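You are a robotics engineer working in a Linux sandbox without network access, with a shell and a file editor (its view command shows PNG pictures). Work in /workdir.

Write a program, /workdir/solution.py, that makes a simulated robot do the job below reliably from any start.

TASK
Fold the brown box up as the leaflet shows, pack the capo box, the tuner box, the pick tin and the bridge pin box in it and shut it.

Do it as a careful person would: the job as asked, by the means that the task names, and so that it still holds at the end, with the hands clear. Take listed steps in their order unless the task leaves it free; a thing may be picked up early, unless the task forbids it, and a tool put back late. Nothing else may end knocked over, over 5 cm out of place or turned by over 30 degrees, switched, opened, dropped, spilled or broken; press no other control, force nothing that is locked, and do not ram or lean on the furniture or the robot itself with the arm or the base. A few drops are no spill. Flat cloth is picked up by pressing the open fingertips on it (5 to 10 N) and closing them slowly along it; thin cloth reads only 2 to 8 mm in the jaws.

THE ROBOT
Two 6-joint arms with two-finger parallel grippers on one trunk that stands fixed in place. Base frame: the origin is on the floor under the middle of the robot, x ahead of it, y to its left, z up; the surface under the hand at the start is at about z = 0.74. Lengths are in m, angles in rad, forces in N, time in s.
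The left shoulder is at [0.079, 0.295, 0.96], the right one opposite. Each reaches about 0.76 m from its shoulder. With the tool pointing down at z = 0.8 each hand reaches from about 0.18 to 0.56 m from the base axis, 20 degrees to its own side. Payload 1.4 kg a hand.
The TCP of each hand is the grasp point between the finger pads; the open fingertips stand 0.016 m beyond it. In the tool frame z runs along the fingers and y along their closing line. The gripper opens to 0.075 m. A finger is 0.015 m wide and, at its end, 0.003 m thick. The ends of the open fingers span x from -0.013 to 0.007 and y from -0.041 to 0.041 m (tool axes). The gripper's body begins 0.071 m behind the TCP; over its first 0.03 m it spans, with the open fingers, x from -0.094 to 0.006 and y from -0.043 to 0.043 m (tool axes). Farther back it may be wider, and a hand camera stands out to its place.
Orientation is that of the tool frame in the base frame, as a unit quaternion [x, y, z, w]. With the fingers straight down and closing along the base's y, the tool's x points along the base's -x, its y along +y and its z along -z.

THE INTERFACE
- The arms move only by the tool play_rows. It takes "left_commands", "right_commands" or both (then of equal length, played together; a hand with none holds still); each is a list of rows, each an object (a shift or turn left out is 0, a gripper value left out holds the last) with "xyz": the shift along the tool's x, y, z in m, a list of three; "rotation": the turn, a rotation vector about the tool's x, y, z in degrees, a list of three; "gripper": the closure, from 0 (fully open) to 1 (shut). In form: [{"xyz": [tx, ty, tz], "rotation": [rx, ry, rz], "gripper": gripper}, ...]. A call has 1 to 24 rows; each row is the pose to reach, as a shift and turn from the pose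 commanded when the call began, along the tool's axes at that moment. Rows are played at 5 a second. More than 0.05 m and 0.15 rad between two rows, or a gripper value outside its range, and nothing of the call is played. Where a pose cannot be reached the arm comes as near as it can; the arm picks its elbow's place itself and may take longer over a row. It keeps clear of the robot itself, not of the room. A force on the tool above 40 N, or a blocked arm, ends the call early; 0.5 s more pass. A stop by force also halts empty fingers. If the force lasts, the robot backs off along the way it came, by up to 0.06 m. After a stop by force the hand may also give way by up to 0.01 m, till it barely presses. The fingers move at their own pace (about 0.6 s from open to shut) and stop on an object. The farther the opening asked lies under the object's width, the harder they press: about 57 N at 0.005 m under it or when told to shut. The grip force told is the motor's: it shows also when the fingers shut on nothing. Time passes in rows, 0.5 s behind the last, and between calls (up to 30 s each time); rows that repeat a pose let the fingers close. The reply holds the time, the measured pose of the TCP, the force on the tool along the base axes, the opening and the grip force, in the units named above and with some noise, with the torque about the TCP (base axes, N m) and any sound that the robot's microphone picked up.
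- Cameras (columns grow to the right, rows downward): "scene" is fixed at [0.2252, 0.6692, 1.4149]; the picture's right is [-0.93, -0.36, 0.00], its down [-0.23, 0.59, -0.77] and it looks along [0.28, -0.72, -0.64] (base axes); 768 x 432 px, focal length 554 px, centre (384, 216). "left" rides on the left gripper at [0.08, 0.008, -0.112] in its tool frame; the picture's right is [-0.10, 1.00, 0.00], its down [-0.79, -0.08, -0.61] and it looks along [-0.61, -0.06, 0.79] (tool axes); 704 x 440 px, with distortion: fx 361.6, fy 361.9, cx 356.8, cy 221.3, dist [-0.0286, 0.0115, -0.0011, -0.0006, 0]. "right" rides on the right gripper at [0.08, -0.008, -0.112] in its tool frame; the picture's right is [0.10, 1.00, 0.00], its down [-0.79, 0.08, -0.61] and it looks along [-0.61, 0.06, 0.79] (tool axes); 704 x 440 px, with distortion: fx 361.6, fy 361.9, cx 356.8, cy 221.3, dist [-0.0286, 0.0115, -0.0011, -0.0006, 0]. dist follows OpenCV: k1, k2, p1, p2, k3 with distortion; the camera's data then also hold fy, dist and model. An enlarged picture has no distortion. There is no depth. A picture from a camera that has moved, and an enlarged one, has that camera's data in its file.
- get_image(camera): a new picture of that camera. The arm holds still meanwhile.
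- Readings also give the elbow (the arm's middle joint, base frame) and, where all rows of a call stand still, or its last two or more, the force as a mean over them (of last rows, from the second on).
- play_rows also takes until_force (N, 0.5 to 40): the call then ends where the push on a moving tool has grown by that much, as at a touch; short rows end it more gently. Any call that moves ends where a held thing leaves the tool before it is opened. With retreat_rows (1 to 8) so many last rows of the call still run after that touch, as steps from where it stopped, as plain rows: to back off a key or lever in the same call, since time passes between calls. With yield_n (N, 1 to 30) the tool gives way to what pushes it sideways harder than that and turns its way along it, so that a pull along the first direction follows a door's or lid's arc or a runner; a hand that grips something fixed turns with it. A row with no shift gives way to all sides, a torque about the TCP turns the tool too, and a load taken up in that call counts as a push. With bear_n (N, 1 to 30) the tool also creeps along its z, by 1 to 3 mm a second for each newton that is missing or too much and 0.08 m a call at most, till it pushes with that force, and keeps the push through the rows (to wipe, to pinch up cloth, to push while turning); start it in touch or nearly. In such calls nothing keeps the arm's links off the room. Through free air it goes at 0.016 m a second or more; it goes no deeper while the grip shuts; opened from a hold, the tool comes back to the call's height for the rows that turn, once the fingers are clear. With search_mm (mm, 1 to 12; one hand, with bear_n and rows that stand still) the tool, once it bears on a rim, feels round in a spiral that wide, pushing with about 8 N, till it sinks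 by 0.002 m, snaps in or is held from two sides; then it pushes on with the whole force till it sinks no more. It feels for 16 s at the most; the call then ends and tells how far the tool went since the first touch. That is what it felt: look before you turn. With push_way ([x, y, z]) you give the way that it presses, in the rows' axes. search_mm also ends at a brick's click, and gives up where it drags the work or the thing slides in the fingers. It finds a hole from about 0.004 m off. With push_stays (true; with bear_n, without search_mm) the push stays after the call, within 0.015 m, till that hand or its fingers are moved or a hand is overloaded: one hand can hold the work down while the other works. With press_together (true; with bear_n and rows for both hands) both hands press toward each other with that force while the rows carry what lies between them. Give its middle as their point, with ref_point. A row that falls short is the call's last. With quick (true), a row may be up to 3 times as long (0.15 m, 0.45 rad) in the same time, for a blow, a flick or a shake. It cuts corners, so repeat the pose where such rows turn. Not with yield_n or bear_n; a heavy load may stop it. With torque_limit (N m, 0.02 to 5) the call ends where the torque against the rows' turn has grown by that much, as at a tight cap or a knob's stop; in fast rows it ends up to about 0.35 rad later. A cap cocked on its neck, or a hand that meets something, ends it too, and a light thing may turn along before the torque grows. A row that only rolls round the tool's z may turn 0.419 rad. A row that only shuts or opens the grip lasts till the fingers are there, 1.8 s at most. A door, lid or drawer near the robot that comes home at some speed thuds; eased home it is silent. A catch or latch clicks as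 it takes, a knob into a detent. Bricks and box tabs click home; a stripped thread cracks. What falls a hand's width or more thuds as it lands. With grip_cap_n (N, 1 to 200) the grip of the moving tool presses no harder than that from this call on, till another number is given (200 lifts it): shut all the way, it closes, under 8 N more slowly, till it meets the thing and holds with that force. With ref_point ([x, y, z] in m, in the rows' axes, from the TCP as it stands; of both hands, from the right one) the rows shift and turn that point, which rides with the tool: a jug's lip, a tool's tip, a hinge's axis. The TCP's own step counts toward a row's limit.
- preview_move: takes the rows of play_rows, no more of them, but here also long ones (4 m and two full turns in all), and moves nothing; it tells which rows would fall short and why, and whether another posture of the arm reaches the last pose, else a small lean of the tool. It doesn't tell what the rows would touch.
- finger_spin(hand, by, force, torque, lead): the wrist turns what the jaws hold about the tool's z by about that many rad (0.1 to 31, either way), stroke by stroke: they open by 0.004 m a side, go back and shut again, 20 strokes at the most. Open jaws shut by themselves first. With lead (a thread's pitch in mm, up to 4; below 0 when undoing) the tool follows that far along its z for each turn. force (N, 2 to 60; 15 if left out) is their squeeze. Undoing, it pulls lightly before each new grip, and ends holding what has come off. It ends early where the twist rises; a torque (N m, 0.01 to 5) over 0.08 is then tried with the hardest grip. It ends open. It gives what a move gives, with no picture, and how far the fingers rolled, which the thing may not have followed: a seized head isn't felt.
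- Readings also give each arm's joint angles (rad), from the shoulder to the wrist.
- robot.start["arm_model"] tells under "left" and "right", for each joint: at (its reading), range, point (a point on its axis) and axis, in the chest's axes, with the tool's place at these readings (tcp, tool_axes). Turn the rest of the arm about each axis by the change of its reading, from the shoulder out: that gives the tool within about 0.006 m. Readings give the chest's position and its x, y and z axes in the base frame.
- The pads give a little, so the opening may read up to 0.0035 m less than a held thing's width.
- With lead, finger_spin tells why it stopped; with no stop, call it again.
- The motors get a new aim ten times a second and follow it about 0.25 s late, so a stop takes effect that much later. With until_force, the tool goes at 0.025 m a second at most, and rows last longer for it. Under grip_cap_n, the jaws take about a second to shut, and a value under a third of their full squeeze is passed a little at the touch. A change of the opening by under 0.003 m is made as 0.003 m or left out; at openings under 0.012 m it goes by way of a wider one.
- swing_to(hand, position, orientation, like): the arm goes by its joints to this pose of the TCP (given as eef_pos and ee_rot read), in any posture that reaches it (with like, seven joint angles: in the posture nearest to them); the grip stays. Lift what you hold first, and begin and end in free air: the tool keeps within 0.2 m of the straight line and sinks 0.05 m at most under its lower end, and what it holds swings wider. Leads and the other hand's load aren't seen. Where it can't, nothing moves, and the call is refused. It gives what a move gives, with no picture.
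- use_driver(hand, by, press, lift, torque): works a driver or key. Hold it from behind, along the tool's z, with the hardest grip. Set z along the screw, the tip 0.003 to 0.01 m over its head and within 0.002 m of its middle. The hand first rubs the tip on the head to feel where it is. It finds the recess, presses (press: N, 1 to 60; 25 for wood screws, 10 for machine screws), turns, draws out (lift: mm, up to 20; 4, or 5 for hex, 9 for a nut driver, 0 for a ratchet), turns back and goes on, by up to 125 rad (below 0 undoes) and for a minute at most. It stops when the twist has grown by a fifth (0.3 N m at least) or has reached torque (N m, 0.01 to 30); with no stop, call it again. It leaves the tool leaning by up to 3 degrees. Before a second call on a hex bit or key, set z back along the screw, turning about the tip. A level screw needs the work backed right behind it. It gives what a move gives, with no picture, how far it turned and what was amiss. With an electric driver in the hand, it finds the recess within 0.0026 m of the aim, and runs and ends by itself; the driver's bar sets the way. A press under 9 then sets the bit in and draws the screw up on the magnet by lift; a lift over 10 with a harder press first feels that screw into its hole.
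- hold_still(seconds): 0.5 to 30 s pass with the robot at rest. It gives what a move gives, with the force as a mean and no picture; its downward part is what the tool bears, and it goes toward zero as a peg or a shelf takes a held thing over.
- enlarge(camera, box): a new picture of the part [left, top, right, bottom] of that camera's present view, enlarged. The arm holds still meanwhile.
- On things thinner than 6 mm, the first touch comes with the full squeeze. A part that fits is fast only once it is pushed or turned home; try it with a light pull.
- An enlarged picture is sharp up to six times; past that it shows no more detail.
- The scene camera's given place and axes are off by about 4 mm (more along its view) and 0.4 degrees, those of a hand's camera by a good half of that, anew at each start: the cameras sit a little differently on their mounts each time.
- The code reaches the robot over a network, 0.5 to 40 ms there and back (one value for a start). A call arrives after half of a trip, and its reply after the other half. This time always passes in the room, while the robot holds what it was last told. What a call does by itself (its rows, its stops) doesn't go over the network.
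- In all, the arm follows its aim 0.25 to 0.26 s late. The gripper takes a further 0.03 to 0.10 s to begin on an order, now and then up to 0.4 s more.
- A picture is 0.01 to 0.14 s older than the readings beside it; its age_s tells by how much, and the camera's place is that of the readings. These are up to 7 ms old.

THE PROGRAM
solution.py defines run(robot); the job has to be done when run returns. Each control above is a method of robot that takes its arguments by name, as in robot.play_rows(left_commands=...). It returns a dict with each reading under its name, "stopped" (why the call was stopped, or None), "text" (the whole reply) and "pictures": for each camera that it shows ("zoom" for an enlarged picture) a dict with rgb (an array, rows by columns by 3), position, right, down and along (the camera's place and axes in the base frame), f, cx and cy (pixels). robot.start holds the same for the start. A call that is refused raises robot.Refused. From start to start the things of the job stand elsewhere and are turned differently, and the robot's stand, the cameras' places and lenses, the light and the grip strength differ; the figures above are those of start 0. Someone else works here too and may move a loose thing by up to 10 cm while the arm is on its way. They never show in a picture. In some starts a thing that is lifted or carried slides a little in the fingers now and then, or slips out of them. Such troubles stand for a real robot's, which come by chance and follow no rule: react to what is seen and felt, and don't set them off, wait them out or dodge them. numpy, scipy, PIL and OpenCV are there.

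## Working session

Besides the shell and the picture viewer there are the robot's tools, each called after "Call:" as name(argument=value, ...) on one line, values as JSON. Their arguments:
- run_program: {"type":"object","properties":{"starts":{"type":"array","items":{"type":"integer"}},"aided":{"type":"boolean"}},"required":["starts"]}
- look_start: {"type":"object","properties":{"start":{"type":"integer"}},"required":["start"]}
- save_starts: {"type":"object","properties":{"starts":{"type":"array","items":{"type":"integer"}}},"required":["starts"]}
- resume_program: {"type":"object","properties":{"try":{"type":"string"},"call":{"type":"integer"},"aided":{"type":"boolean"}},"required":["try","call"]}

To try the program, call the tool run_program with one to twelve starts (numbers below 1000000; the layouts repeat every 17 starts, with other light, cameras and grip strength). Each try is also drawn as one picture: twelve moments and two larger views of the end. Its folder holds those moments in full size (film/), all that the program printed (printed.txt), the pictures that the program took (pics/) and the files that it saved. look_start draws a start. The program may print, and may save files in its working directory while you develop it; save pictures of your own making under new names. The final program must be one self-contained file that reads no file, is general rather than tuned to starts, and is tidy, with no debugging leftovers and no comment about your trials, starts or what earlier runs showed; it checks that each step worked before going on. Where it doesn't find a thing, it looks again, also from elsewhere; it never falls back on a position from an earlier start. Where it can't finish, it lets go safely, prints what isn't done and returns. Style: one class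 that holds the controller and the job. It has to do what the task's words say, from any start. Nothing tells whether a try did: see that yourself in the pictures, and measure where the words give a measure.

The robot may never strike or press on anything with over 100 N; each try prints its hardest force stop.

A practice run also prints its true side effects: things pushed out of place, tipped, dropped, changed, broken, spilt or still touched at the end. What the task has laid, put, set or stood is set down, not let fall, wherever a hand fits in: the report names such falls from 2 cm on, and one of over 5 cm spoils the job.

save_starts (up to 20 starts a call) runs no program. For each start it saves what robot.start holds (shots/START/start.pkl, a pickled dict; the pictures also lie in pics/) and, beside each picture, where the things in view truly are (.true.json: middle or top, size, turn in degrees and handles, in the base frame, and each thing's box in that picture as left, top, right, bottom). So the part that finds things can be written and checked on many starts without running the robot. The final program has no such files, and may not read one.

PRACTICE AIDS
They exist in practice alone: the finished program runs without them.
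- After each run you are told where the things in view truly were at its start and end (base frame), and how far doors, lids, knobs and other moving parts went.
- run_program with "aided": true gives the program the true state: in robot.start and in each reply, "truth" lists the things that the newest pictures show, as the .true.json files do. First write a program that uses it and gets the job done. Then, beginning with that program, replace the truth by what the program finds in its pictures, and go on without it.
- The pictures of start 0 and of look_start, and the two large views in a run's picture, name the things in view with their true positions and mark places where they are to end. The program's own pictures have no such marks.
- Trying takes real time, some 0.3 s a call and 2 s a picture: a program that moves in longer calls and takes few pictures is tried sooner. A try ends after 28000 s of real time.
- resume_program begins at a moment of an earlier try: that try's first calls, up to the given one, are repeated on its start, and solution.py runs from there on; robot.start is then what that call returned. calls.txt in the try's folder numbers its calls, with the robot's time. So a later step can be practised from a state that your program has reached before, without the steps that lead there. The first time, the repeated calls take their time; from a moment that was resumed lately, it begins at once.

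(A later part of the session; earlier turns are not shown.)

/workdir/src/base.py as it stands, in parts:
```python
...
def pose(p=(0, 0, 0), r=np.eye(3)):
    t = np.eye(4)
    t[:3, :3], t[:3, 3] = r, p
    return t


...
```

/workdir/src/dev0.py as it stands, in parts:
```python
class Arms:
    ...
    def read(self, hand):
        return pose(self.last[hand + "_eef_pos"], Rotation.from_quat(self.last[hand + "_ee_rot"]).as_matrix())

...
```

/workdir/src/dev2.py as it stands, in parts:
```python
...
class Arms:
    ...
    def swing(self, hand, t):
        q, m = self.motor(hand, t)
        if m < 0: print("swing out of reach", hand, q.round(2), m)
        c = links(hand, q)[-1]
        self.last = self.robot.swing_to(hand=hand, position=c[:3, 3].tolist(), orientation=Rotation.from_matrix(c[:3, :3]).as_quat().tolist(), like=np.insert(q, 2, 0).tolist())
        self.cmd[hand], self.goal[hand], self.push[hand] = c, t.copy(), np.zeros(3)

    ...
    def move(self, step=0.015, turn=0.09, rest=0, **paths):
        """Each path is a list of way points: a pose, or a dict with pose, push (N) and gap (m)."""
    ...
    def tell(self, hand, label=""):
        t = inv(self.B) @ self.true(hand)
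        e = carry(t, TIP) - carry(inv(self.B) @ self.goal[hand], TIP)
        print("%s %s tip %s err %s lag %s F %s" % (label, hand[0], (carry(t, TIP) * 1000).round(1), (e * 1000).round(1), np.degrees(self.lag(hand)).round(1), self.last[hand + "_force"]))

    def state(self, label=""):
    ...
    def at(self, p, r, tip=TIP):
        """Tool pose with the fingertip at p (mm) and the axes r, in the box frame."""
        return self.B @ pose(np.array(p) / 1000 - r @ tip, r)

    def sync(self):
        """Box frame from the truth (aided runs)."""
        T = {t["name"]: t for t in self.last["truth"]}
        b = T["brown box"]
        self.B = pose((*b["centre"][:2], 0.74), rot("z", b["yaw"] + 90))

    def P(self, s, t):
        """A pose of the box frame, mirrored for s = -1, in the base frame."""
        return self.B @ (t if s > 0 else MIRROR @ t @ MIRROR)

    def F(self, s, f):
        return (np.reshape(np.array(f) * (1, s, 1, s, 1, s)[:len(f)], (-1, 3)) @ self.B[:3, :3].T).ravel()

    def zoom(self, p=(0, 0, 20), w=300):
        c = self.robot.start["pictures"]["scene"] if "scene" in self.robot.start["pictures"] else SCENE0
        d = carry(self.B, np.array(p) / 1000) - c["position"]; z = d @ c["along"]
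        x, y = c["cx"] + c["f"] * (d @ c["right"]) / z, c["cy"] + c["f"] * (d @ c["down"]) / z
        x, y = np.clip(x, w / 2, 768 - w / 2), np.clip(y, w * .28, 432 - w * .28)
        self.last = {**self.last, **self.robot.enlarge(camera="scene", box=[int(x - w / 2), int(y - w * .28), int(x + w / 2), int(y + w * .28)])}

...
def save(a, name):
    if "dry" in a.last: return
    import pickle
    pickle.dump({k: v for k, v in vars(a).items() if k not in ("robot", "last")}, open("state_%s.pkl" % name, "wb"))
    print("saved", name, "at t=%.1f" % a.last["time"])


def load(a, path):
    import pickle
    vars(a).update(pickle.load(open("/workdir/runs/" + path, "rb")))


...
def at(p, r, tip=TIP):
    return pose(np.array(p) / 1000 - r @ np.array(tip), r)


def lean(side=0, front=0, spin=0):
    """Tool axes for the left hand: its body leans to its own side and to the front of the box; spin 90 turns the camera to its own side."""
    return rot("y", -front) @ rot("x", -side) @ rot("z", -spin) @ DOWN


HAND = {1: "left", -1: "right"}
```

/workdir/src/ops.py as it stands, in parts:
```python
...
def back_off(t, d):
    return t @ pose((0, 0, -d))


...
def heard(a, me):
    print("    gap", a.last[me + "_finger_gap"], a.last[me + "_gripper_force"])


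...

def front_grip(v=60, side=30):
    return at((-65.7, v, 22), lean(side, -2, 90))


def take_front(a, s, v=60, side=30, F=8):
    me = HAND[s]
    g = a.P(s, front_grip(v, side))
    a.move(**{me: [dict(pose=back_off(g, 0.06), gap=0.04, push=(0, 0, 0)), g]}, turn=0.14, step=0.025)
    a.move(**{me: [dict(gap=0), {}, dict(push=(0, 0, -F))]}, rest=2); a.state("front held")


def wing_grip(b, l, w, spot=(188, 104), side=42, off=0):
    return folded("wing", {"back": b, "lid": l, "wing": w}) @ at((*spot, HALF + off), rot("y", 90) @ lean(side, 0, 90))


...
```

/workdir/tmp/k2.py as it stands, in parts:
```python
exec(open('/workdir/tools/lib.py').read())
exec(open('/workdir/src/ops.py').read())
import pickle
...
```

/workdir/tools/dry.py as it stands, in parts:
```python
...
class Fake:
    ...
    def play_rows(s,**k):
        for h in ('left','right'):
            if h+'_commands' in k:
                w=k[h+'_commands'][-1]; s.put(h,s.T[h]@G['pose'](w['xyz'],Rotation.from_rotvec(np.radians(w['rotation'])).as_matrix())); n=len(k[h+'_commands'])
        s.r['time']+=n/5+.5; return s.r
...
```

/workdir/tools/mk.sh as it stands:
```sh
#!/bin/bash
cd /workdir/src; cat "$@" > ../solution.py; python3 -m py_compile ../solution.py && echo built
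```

View /workdir/tmp/m.png

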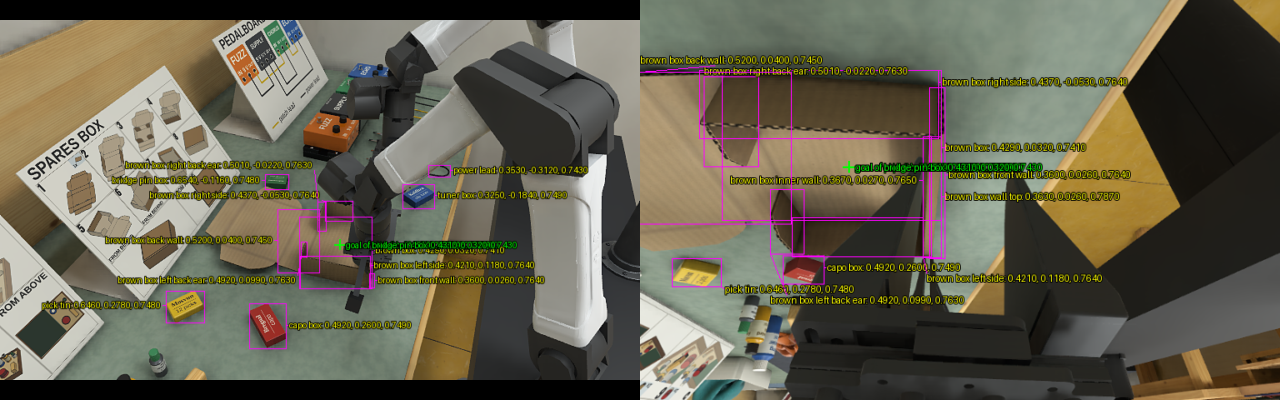

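```bash
cd /workdir; cat > src/exp30.py <<'EOF'

def run(robot):
    np.set_printoptions(suppress=True, linewidth=150)
    a = Arms(robot)
    load(a, "052_start0/state_a.pkl"); a.sync(); a.tell("left"); a.tell("right")
    a.move(right=[pose((0, -0.08, 0.08)) @ a.goal["right"]], left=[pose((0, 0.05, 0.02)) @ a.goal["left"]], step=0.025); a.tell("left"); a.tell("right")
    g = a.P(1, front_grip(60, 30))
    a.move(left=[dict(pose=back_off(g, 0.06), gap=0.04, push=(0, 0, 0))], turn=0.14, step=0.025); a.tell("left"); a.state()
    a.swing("left", back_off(g, 0.06)); a.tell("left")
    a.move(left=[back_off(g, 0.02)]); a.tell("left"); a.state()
    a.move(left=[g]); a.tell("left"); a.state()
EOF
sh tools/mk.sh base.py model.py dev2.py ops.py exp30.py
```

```text
built
```

Call:
resume_program(try="052_start0", call=106, aided=true)

```text
start 0: the program ran to its end; ended at 237 s after 5 calls; force stops 0; side effects: none; picture: runs/055_start0/film.png
truly, at the start (base frame, m): brown box middle [0.412, 0.05, 0.741], turned -84.0 degrees; capo box middle [0.492, 0.26, 0.749], turned -39.0 degrees; brown box inside top [0.414, 0.05, 0.743], turned -84.0 degrees; tuner box middle [0.325, -0.184, 0.749], turned -121.0 degrees; pick tin middle [0.646, 0.278, 0.748], turned -124.0 degrees; bridge pin box middle [0.654, -0.116, 0.748], turned 15.0 degrees; brown box left front ear middle [0.306, 0.148, 0.741], turned to -0.0 degrees (shut 90.0, open 0.0); brown box left side middle [0.4, 0.159, 0.741], turned to 0.0 degrees (shut 90.0, open 0.0); brown box left back ear middle [0.491, 0.169, 0.741], turned to 0.0 degrees (shut 90.0, open 0.0); brown box front wall middle [0.321, 0.04, 0.741], turned to -0.0 degrees (shut 90.0, open 0.0); patch lead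 middle [0.353, -0.4, 0.743]; power lead middle [0.353, -0.488, 0.743]; brown box wall top middle [0.295, 0.037, 0.741], turned to -0.0 degrees (shut 90.0, open 0.0); brown box inner wall middle [0.27, 0.034, 0.741], turned to 0.0 degrees (shut 90.0, open 0.0); power lead middle [0.353, -0.312, 0.743]; brown box back wall middle [0.503, 0.06, 0.741], turned to -0.0 degrees (shut 90.0, open 0.0)
truly, at the end (base frame, m): brown box middle [0.421, 0.045, 0.741], turned -84.0 degrees; capo box middle [0.492, 0.26, 0.749], turned -39.0 degrees; brown box inside top [0.423, 0.045, 0.743], turned -84.0 degrees; tuner box middle [0.325, -0.184, 0.749], turned -121.0 degrees; pick tin middle [0.646, 0.278, 0.748], turned -124.0 degrees; bridge pin box middle [0.654, -0.116, 0.748], turned 15.0 degrees; brown box left side middle [0.412, 0.132, 0.764], turned to 89.0 degrees (shut 90.0, open 0.0); brown box wall top middle [0.355, 0.038, 0.787], turned to 82.1 degrees (shut 90.0, open 0.0); brown box inner wall middle [0.359, 0.039, 0.765], turned to 96.9 degrees (shut 90.0, open 0.0); brown box front wall middle [0.352, 0.038, 0.764], turned to 89.4 degrees (shut 90.0, open 0.0); brown box right side middle [0.43, -0.04, 0.764], turned to 91.7 degrees (shut 90.0, open 0.0); brown box left back ear middle [0.483, 0.114, 0.764], turned to 83.0 degrees (shut 90.0, open 0.0); brown box back wall middle [0.512, 0.055, 0.747], turned to 13.4 degrees (shut 90.0, open 0.0); brown box right back ear middle [0.493, -0.008, 0.763], turned to 87.8 degrees (shut 90.0, open 0.0); brown box left lid wing middle [0.588, 0.162, 0.767], turned to 0.8 degrees (shut 90.0, open 0.0); power lead middle [0.353, -0.312, 0.743]
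truly, parts that move: brown box left front ear turns from 90 (shut) to 0 (open) degrees: -0 at the start, -0 to -0 on the way, -0 at the end; brown box left side turns from 90 (shut) to 0 (open) degrees: 0 at the start, 0 to 89 on the way, 89 at the end; brown box left back ear turns from 90 (shut) to 0 (open) degrees: 0 at the start, 0 to 83 on the way, 83 at the end; brown box front wall turns from 90 (shut) to 0 (open) degrees: -0 at the start, -0 to 89.4 on the way, 89.4 at the end; brown box wall top turns from 90 (shut) to 0 (open) degrees: -0 at the start, -0 to 82.1 on the way, 82.1 at the end; brown box inner wall turns from 90 (shut) to 0 (open) degrees: 0 at the start, 0 to 96.9 on the way, 96.9 at the end; brown box back wall turns from 90 (shut) to 0 (open) degrees: -0 at the start, -0 to 13.5 on the way, 13.4 at the end; brown box right side turns from 90 (shut) to 0 (open) degrees: 91.7 at the start, 91.7 to 91.7 on the way, 91.7 at the end
 l tip [-68.   49.7  81.8] err [-3.2  2.4 -8.2] lag [ 0.  -1.7 -1.   0.7 -0.1  0.2] F [0.9, 0.2, -1.9]
 r tip [-64.  -39.5  17. ] err [1.3 3.3 3. ] lag [-0.2  0.5  0.3 -0.1 -0.3 -0. ] F [0.5, 0.2, 1.4]
 l tip [-60.6  99.4 101.6] err [-1.   2.5 -8.4] lag [-0.5 -2.3  0.7  0.6 -1.9 -0.9] F [3.0, -1.8, -1.3]
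 r tip [ -67.8 -119.5   94.7] err [5.8 2.9 0.7] lag [-0.4 -1.3  1.   1.5 -1.1 -1.2] F [3.9, 1.0, 0.4]
 l tip [-69.2  96.   65.3] err [-5.3  6.  -8.7] lag [ 0.3 -2.1  0.3 -1.2 -1.7 -1.6] F [2.9, -0.8, -0.7]
 t=234 box [0.421, 0.045, 0.741] -84.0 tilt 0 bw=14 fw=89 iw=97 lbe=83 ls=89 rbe=88 rs=92 wt=82
 l tip [-68.8  95.4  65.2] err [-4.9  5.4 -8.8] lag [-0.  -1.2 -0.3 -0.3 -0.8  0.1] F [1.2, 0.7, -1.9]
 l tip [-66.9  71.9  39.8] err [-1.8  1.9  0.5] lag [ 0.4  0.9  0.8 -1.8  0.7  0.9] F [0.3, 1.1, 1.8]
 t=236 box [0.421, 0.045, 0.741] -84.0 tilt 0 bw=13 fw=89 iw=97 lbe=83 ls=89 rbe=88 rs=92 wt=82
 l tip [-67.5  62.2  22.4] err [-1.8  2.2  0.4] lag [ 0.5  0.9  0.4 -1.8  0.8  0.7] F [-0.4, 0.4, 1.2]
 t=237 box [0.421, 0.045, 0.741] -84.0 tilt 0 bw=13 fw=89 iw=97 lbe=83 ls=89 rbe=88 rs=92 wt=82
```

```bash
cd /workdir; python - <<'EOF'
s=open('src/ops.py').read()
s=s.replace("""    a.move(**{me: [dict(pose=back_off(g, 0.06), gap=0.04, push=(0, 0, 0)), g]}, turn=0.14, step=0.025)
    a.move(**{me: [dict(gap=0), {}""","""    a.move(**{me: [dict(pose=pose((0, 0, 0.055)) @ g, gap=0.04, push=(0, 0, 0)), {}, g]}, turn=0.14, step=0.02)
    a.move(**{me: [dict(gap=0), {}""").replace("def front_grip(v=60, side=30)","def front_grip(v=55, side=30)").replace("def take_front(a, s, v=60,","def take_front(a, s, v=55,")
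open('src/ops.py','w').write(s)
EOF
sh tools/mk.sh base.py model.py dev2.py ops.py exp29.py
```

```text
built
```

Call:
resume_program(try="052_start0", call=106, aided=true)

```text
start 0: the program ran to its end; ended at 291 s after 15 calls; force stops 0; side effects: spares box front is still touched; spares box inner is still touched; picture: runs/056_start0/film.png
truly, at the start (base frame, m): brown box middle [0.412, 0.05, 0.741], turned -84.0 degrees; capo box middle [0.492, 0.26, 0.749], turned -39.0 degrees; brown box inside top [0.414, 0.05, 0.743], turned -84.0 degrees; tuner box middle [0.325, -0.184, 0.749], turned -121.0 degrees; pick tin middle [0.646, 0.278, 0.748], turned -124.0 degrees; bridge pin box middle [0.654, -0.116, 0.748], turned 15.0 degrees; brown box left front ear middle [0.306, 0.148, 0.741], turned to -0.0 degrees (shut 90.0, open 0.0); brown box left side middle [0.4, 0.159, 0.741], turned to 0.0 degrees (shut 90.0, open 0.0); brown box left back ear middle [0.491, 0.169, 0.741], turned to 0.0 degrees (shut 90.0, open 0.0); brown box front wall middle [0.321, 0.04, 0.741], turned to -0.0 degrees (shut 90.0, open 0.0); patch lead middle [0.353, -0.4, 0.743]; power lead middle [0.353, -0.488, 0.743]; brown box wall top middle [0.295, 0.037, 0.741], turned to -0.0 degrees (shut 90.0, open 0.0); brown box inner wall middle [0.27, 0.034, 0.741], turned to 0.0 degrees (shut 90.0, open 0.0); power lead middle [0.353, -0.312, 0.743]; brown box back wall middle [0.503, 0.06, 0.741], turned to -0.0 degrees (shut 90.0, open 0.0)
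truly, at the end (base frame, m): brown box middle [0.392, 0.024, 0.742], turned -89.0 degrees; capo box middle [0.492, 0.26, 0.749], turned -39.0 degrees; brown box inside top [0.394, 0.024, 0.743], turned -89.0 degrees; tuner box middle [0.325, -0.184, 0.749], turned -121.0 degrees; pick tin middle [0.646, 0.278, 0.748], turned -124.0 degrees; bridge pin box middle [0.654, -0.116, 0.748], turned 15.0 degrees; brown box right lid wing middle [0.498, -0.072, 0.84], turned to 0.1 degrees (shut 90.0, open 0.0); brown box inner wall middle [0.329, 0.023, 0.766], turned to 100.8 degrees (shut 90.0, open 0.0); brown box front wall middle [0.323, 0.023, 0.764], turned to 90.0 degrees (shut 90.0, open 0.0); brown box left side middle [0.39, 0.111, 0.764], turned to 88.8 degrees (shut 90.0, open 0.0); brown box wall top middle [0.326, 0.023, 0.787], turned to 79.7 degrees (shut 90.0, open 0.0); brown box lid middle [0.496, 0.026, 0.837], turned to 42.1 degrees (shut 90.0, open 0.0); brown box lid flap middle [0.5, 0.027, 0.919], turned to 0.7 degrees (shut 90.0, open 0.0); brown box right back ear middle [0.459, -0.035, 0.763], turned to 88.8 degrees (shut 90.0, open 0.0); brown box back wall middle [0.477, 0.026, 0.758], turned to 44.8 degrees (shut 90.0, open 0.0); brown box left back ear middle [0.458, 0.087, 0.764], turned to 85.1 degrees (shut 90.0, open 0.0)
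truly, parts that move: brown box left front ear turns from 90 (shut) to 0 (open) degrees: -0 at the start, -0 to -0 on the way, -0 at the end; brown box left side turns from 90 (shut) to 0 (open) degrees: 0 at the start, 0 to 89 on the way, 88.8 at the end; brown box left back ear turns from 90 (shut) to 0 (open) degrees: 0 at the start, 0 to 89 on the way, 85.1 at the end; brown box front wall turns from 90 (shut) to 0 (open) degrees: -0 at the start, -0 to 90.5 on the way, 90 at the end; brown box wall top turns from 90 (shut) to 0 (open) degrees: -0 at the start, -0 to 82.1 on the way, 79.7 at the end; brown box inner wall turns from 90 (shut) to 0 (open) degrees: 0 at the start, 0 to 100.8 on the way, 100.8 at the end; brown box back wall turns from 90 (shut) to 0 (open) degrees: -0 at the start, -0 to 90.5 on the way, 44.8 at the end; brown box right side turns from 90 (shut) to 0 (open) degrees: 91.7 at the start, 91.6 to 91.7 on the way, 91.6 at the end
front held t=237 box [0.417, 0.046, 0.742] -84.0 tilt 0 bw=13 fw=90 iw=100 lbe=83 ls=89 rbe=88 rs=92 wt=81
moved t=240 box [0.392, 0.024, 0.741] -89.0 tilt 0 bw=13 fw=90 iw=100 lbe=83 ls=89 rbe=88 rlw=1 rs=92 wt=80
 r tip [ 158.6 -132.2   21.2] err [-3.4 -2.7 -1.3] lag [ 0.1  1.4  0.1 -1.6 -0.4  0.3] F [-0.2, 0.1, 0.8]
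under t=245 box [0.392, 0.025, 0.741] -89.0 tilt 0 bw=14 fw=90 iw=100 l=-1 lbe=83 lf=1 ls=89 rbe=88 rlw=1 wt=80
 r tip [161.6 -94.8  23.3] err [-0.4 -5.3  0.8] lag [ 0.6  1.  -0.4 -1.1  0.3  0.5] F [-1.7, -0.7, 2.0]
raised t=249 box [0.392, 0.025, 0.742] -88.0 tilt 0 fw=90 iw=100 l=7 lbe=89 lf=1 ls=89 rbe=89 rlw=3 rs=92 wt=80
 r tip [  57.6 -103.9  116. ] err [-2.3 -3.9 -4.2] lag [ 0.6 -1.5  1.2  0.1 -0.4 -0.5] F [5.3, 0.3, 0.2]
clamped t=251 box [0.392, 0.025, 0.742] -88.0 tilt 0 fw=90 iw=100 l=6 lbe=89 lf=1 ls=89 rbe=89 rlw=1 rs=92 wt=80
    gap 0.0169 0.1
b 90 t=252 box [0.39, 0.023, 0.742] -90.0 tilt 0 bw=90 fw=90 iw=100 l=4 lf=-2 ls=89 rbe=90 rs=92 wt=80
creased t=255 box [0.391, 0.023, 0.741] -90.0 tilt 0 bw=47 fw=90 iw=101 l=86 lf=-1 ls=89 rbe=89 rs=92 wt=80
 r tip [ 50.2 -72.5  84.9] err [-0.1 -6.5 -2.4] lag [ 0.8  1.2  0.6 -0.3 -0.4 -0.5] F [1.1, -1.9, 4.0]
upright t=257 box [0.392, 0.024, 0.742] -89.0 tilt 0 bw=47 fw=90 iw=101 l=43 lbe=85 lf=-1 ls=89 rbe=89 wt=80
saved a at t=257.2
open t=259 box [0.392, 0.024, 0.741] -89.0 tilt 0 bw=45 fw=90 iw=101 l=42 lbe=85 lf=-1 ls=89 rbe=89 wt=80
again t=262 box [0.392, 0.024, 0.741] -89.0 tilt 0 bw=68 fw=90 iw=101 l=60 ls=89 rbe=89 rs=92 wt=80
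held t=288 box [0.392, 0.024, 0.741] -89.0 tilt 0 bw=69 fw=90 iw=101 l=64 ls=89 rbe=89 rs=92 wt=80
open t=291 box [0.392, 0.024, 0.742] -89.0 tilt 0 bw=45 fw=90 iw=101 l=42 lbe=85 ls=89 rbe=89 wt=80
```

```bash
cd /workdir; grep -n " 257" runs/056_start0/calls.txt; cat >> src/ops.py <<'EOF'


def wing_in(a, s, b=45, l=45, gap=0.008):
    """The other hand clamps the lid; this one starts clear of the wing."""
    me, other = HAND[s], HAND[-s]
    g = lambda w, v=104, off=0: a.P(s, wing_grip(b, l, w, (188, v), off=off))
    inward = lambda side, F: a.F(side, (0, -F, 0))
    a.move(**{me: [dict(pose=g(0, 140), gap=0.04, push=(0, 0, 0)), {}, g(0)]}, turn=0.14, step=0.025)
    a.move(**{me: [dict(gap=0)]}, rest=2); a.state("wing held"); heard(a, me)
    a.move(**{me: [g(w) for w in (20, 45, 70, 95, 122)]}, turn=0.14, rest=1); a.state("turned"); a.tell(me); a.tell(other)
    a.move(**{me: [g(95), g(68), dict(gap=0.024), g(68, 138)]}, turn=0.14, step=0.02); a.state("let go")
    a.move(**{me: [g(35, 145), dict(pose=g(0, 125, 11.6), gap=0.032), {}, g(0, 104, 11.6)]}, turn=0.14, step=0.02); a.state("ready")
    a.move(**{me: [dict(pose=g(0, v, 11.6), push=inward(s, F)) for v, F in ((86, 2), (68, 4), (52, 3))], other: [dict(push=inward(-s, F)) for F in (2, 4, 3)]}, step=0.012, rest=1); a.state("swept"); a.tell(me); a.tell(other)
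    a.move(**{me: [dict(pose=g(0, 56, gap * 500 - 1.4), gap=gap, push=(0, 0, 0))], other: [dict(push=(0, 0, 0))]}, rest=2); a.state("pinched"); heard(a, me)
EOF
cat > src/exp30.py <<'EOF'

def run(robot):
    np.set_printoptions(suppress=True, linewidth=150)
    a = Arms(robot)
    load(a, "056_start0/state_a.pkl"); a.sync()
    a.last = robot.play_rows(right_commands=[{"gripper": 1}], grip_cap_n=200)
    a.move(left=[dict(push=(0, 0, 0)), dict(gap=0.04), pose((0, 0, 0.07)) @ a.goal["left"], a.P(1, at((30, 150, 120), lean(38, 0, 90)))], step=0.025); a.state("free")
    wing_in(a, 1)
    a.move(right=[dict(gap=0.04), a.P(-1, wing_grip(45, 45, 0, (188, 104)))])
    wing_in(a, -1, gap=0.011)
    a.move(**{HAND[s]: [dict(gap=0.032, pose=a.P(s, wing_grip(45, 45, 0, (188, 56), off=11.6))), a.P(s, wing_grip(45, 45, 0, (188, 135), off=11.6))] for s in HAND}, rest=1); a.state("off")
    save(a, "a"); a.zoom((60, 0, 80), 300)
EOF
sh tools/mk.sh base.py model.py dev2.py ops.py exp30.py;  python tools/dryall.py 0 6
```

```text
117:117 257.2 s play_rows
builtmultiprocessing.pool.RemoteTraceback: 
"""
Traceback (most recent call last):
  File "/workdir/tools/dryall.py", line 19, in one
    with contextlib.redirect_stdout(io.StringIO()): G['run'](N['Fake'](L[i]))
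                                                    ~~~~~~~~^^^^^^^^^^^^^^^^^
  File "<string>", line 627, in run
  File "<string>", line 16, in play_rows
KeyError: 'xyz'
"""

The above exception was the direct cause of the following exception:

Traceback (most recent call last):
  File "/workdir/tools/dryall.py", line 22, in <module>
    R=Pool(2).map(one,ids)
KeyError: 'xyz'
```

```bash
cd /workdir; ls; ls src tools; wc -l src/*.py; cat src/base.py src/model.py
```

```text
__pycache__
pics
runs
shots
solution.py
src
start0
tmp
tools
src:
base.py
dev0.py
dev1.py
dev2.py
exp1.py
exp10.py
exp11.py
exp12.py
exp13.py
exp14.py
exp15.py
exp16.py
exp17.py
exp18.py
exp19.py
exp2.py
exp20.py
exp21.py
exp22.py
exp23.py
exp24.py
exp25.py
exp26.py
exp27.py
exp28.py
exp29.py
exp3.py
exp30.py
exp4.py
exp5.py
exp6.py
exp7.py
exp8.py
exp9.py
model.py
ops.py

tools:
cal0.py
calfit.py
calfit2.py
clearfit.py
dry.py
dryall.py
end.py
flatfit.py
grip.py
lagfit.py
leaf.py
lib.py
mk.sh
mont.py
top.py
   75 src/base.py
   55 src/dev0.py
  181 src/dev1.py
  236 src/dev2.py
   39 src/exp1.py
   64 src/exp10.py
   39 src/exp11.py
   41 src/exp12.py
   26 src/exp13.py
   17 src/exp14.py
   24 src/exp15.py
   24 src/exp16.py
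   12 src/exp17.py
   24 src/exp18.py
   19 src/exp19.py
   33 src/exp2.py
   12 src/exp20.py
   24 src/exp21.py
    9 src/exp22.py
    9 src/exp23.py
   21 src/exp24.py
    7 src/exp25.py
   15 src/exp26.py
   21 src/exp27.py
   16 src/exp28.py
   16 src/exp29.py
   31 src/exp3.py
   12 src/exp30.py
   41 src/exp4.py
   41 src/exp5.py
   30 src/exp6.py
   32 src/exp7.py
   39 src/exp8.py
   45 src/exp9.py
   84 src/model.py
  226 src/ops.py
 1640 total
import numpy as np
import cv2
from scipy.spatial.transform import Rotation

SIDE = {"left": 1, "right": -1}
DOWN = np.diag([-1.0, 1.0, -1.0])
LIMITS = np.array([[-2.583, 3.019], [-1.536, 2.059], [0.035, 3.054], [-1.536, 1.536], [0.035, 3.107], [-2.059, 2.059]])


def rot(axis, deg):
    return Rotation.from_rotvec(np.radians(deg) * np.eye(3)["xyz".index(axis)]).as_matrix()


def pose(p=(0, 0, 0), r=np.eye(3)):
    t = np.eye(4)
    t[:3, :3], t[:3, 3] = r, p
    return t


def inv(t):
    return pose(-t[:3, :3].T @ t[:3, 3], t[:3, :3].T)


def carry(t, pts):
    return np.asarray(pts, float) @ t[:3, :3].T + t[:3, 3]


def rotvec(r):
    return Rotation.from_matrix(r).as_rotvec()


def unit(v):
    v = np.asarray(v, float)
    return v / np.linalg.norm(v)


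def blend(a, b, s):
    r = a[:3, :3] @ Rotation.from_rotvec(s * rotvec(a[:3, :3].T @ b[:3, :3])).as_matrix()
    return pose(a[:3, 3] + s * (b[:3, 3] - a[:3, 3]), r)


def aim(z, x):
    """Tool axes with the fingers along z and the camera's side as near to x as can be."""
    z = unit(z)
    y = unit(np.cross(z, x))
    return np.column_stack([np.cross(y, z), y, z])


def links(hand, q):
    """Frames of the arm's links (upper arm, forearm, wrist, hand, tool) for its six joint angles."""
    s, d = SIDE[hand], np.degrees(q)
    upper = pose((0.06, 0.3 * s, 0.96), rot("z", -s * d[0])) @ pose((0.02, 0, 0), rot("y", d[1]))
    fore = upper @ pose((0, 0, 0.264), rot("y", d[2] - 90))
    wrist = fore @ pose((0.245, 0, 0.06), rot("y", d[3] - 90))
    palm = wrist @ pose((0, 0, -0.074), rot("x", s * (d[4] - 90)))
    tool = palm @ pose(r=rot("z", s * d[5])) @ pose((-0.044, 0, -0.1663), DOWN)
    return upper, fore, wrist, palm, tool


def joints_for(hand, t):
    """Joint angles for a tool pose and the least margin (rad) to a limit; below 0 it is out of reach."""
    s = SIDE[hand]
    w = carry(t, (-0.044, 0, -0.1663)) - (0.06, 0.3 * s, 0.96)
    az = np.arctan2(w[1], w[0])
    m = rot("z", -np.degrees(az)) @ t[:3, :3] @ DOWN
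    pitch, yaw, roll = np.arctan2(m[0, 2], m[2, 2]), -np.arcsin(np.clip(m[1, 2], -1, 1)), np.arctan2(m[1, 0], m[1, 1])
    x, z = np.hypot(w[0], w[1]) - 0.02 + 0.074 * np.sin(pitch), w[2] + 0.074 * np.cos(pitch)
    a, b, d = 0.264, np.hypot(0.245, 0.06), np.hypot(x, z)
    c = (d * d - a * a - b * b) / (2 * a * b)
    bend = np.arccos(np.clip(c, -1, 1))
    shoulder = np.arctan2(x, z) - np.arctan2(b * np.sin(bend), a + b * np.cos(bend))
    elbow = bend + np.arctan2(0.06, 0.245)
    q = np.array([-s * az, shoulder, elbow, pitch + np.pi - shoulder - elbow, np.pi / 2 + s * yaw, s * roll])
    margin = min((q - LIMITS[:, 0]).min(), (LIMITS[:, 1] - q).min(), 5 * (a + b - 0.012 - d))
    return q, margin

# The blank in mm: u runs from the front to the lid, v to the left; hinges lie at mid thickness.
HALF = 1.4
MIRROR = np.diag([1.0, -1.0, 1.0, 1.0])
PANELS = {  # name: parent, point on the hinge, hinge axis, outline (left half, or the left one of a pair)
    "floor": (None, None, None, [(-69.1, 0), (-69.1, 86.5), (69, 86.5), (69, 0)]),
    "front": ("floor", (-69.1, 0), (0, 1), [(-69.1, 0), (-69.1, 86.6), (-114.1, 86.6), (-114.1, 0)]),
    "top": ("front", (-114.1, 0), (0, 1), [(-114.1, 0), (-114.1, 82.6), (-120.9, 82.6), (-120.9, 0)]),
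    "inner": ("top", (-120.9, 0), (0, 1), [(-120.9, 0), (-120.9, 82.6), (-162.3, 79.7), (-162.3, 64.5), (-165.2, 63), (-165.2, 31), (-162.3, 29), (-162.3, 0)]),
    "back": ("floor", (69, 0), (0, -1), [(69, 0), (69, 85.2), (114, 85.2), (114, 0)]),
    "lid": ("back", (114, 0), (0, -1), [(114, 0), (114, 81.8), (240, 81.8), (240, 0)]),
    "tuck": ("lid", (240, 0), (0, -1), [(240, 0), (240, 76.1), (276, 63.8), (276, 0)]),
    "side": ("floor", (0, 86.5), (1, 0), [(-65.7, 86.5), (-65.7, 130), (65.7, 130), (65.7, 86.5)]),
    "fear": ("side", (-65.7, 0), (0, 1), [(-65.7, 88.7), (-123.3, 88.7), (-123.3, 118.2), (-103.5, 128.1), (-65.7, 128.1)]),
    "bear": ("side", (65.7, 0), (0, -1), [(65.7, 88.7), (117.1, 88.7), (117.1, 118.2), (97.3, 128.1), (65.7, 128.1)]),
    "wing": ("lid", (0, 81.8), (1, 0), [(119.7, 81.8), (121.4, 87.5), (126, 94.1), (134.3, 101.9), (145.7, 109.7), (159.2, 116.9), (219.2, 116.9), (233, 81.8)]),
}
FINGER = np.array([(15, -5, 2.5), (-12, -29, 6), (-33, -52, 14), (-44, -72, 20), (-52, -94, 24), (-62, -94, 24)])  # z, far edge, thickness


def hinge(point, axis, deg):
    p = np.array([*point, HALF]) / 1000
    r = Rotation.from_rotvec(np.radians(deg) * np.array([*axis, 0.0])).as_matrix()
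    return pose(p - r @ p, r)


def folded(name, angles):
    """Carries the flat blank's points of a (left) panel to their place at these fold angles."""
    parent, point, axis, _ = PANELS[name]
    return np.eye(4) if parent is None else folded(parent, angles) @ hinge(point, axis, angles.get(name, 0))


def outline(name):
    pts = np.array(PANELS[name][3], float)
    return np.vstack([pts[1:-1], pts[-2:0:-1] * (1, -1)]) if pts[0, 1] == 0 else pts


def finger_points(gap):
    """Points on the edges of both fingers, in the tool frame."""
    z = np.r_[np.arange(15, -33, -1.0), np.arange(-33, -63, -3.0)]
    far, thick = (np.interp(-z, -FINGER[:, 0], FINGER[:, k]) for k in (1, 2))
    return np.vstack([np.column_stack([x + 0 * z, s * (gap * 500 + t), z]) for s in (1, -1) for x in (6, far, (6 + far) / 2) for t in (0 * z, thick)]) / 1000


def inside(poly, pts):
    from_, to = poly, np.roll(poly, -1, 0)
    x, y = pts[:, :1], pts[:, 1:2]
    crosses = ((from_[:, 1] > y) != (to[:, 1] > y)) & (x < from_[:, 0] + (y - from_[:, 1]) * (to[:, 0] - from_[:, 0]) / (to[:, 1] - from_[:, 1] + 1e-12))
    return crosses.sum(1) % 2 == 1


def against(name, angles, spot, r, gap=0.0, finger=0, clear=0.0, face=-1):
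    """Tool pose with a fingertip over the spot (flat mm) of a panel and the finger just touching its outer (-1) or inner (1) face."""
    f = folded(name, angles)
    local = f[:3, :3].T @ r
    tip = np.array([0.0005, finger * (gap / 2 + 0.001), 0.015])
    pts = finger_points(gap)
    pts = ((pts[pts[:, 1] * finger >= 0] - tip) @ local.T) * 1000 + (*spot, 0)
    near = pts[inside(outline(name), pts)]
    lift = HALF + face * (HALF + clear - (face * near[:, 2]).min() if len(near) else HALF + clear)
    return f @ pose(np.array([*spot, lift]) / 1000 - local @ tip, local)


# Capsules round the arm: link, two ends (mm), radius, and whether it rides on a finger.
SHELL = [(4, (3, 1, 12), (0, 12, -52), 8, 1), (4, (-3, 1, 12), (-88, 12, -52), 8, 1), (4, (2, 12, -62), (-90, 12, -62), 14, 1),
         (4, (-44, -22, -80), (-44, 22, -80), 26, 0), (4, (-44, 0, -95), (-44, 0, -170), 32, 0), (4, (-44, 0, -123), (80, 0, -121), 9, 0),
         (4, (86, 0, -119), (88, 0, -122), 22, 0), (2, (-8, 0, 0), (9, 0, -60), 46, 0), (2, (6, 0, -50), (68, 0, -77), 37, 0), (1, (0, 0, 60), (250, 0, 62), 42, 0)]


def shell(hand, q, gap):
    frames = links(hand, q)
    parts = [(carry(frames[k], (np.array([a, b]) + (0, rides * gap * 500, 0)) * (1, s, 1) / 1000), r / 1000) for k, a, b, r, rides in SHELL for s in (1, -1)[:1 + rides]]
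    return np.array([p[0] for p in parts]), np.array([p[1] for p in parts])


def apart(one, two):
    """Least distance between two sets of capsules."""
    (a, ra), (b, rb) = one, two
    u, v, w = (a[:, 1] - a[:, 0])[:, None], (b[:, 1] - b[:, 0])[None], a[:, None, 0] - b[None, :, 0]
    uu, uv, vv, uw, vw = ((x * y).sum(-1) for x, y in ((u, u), (u, v), (v, v), (u, w), (v, w)))
    s = np.clip((uv * vw - vv * uw) / (uu * vv - uv * uv + 1e-14), 0, 1)
    t = np.clip((uv * s + vw) / vv, 0, 1)
    s = np.clip((uv * t - uw) / uu, 0, 1)
    return (np.linalg.norm(w + s[..., None] * u - t[..., None] * v, axis=-1) - ra[:, None] - rb).min()
```

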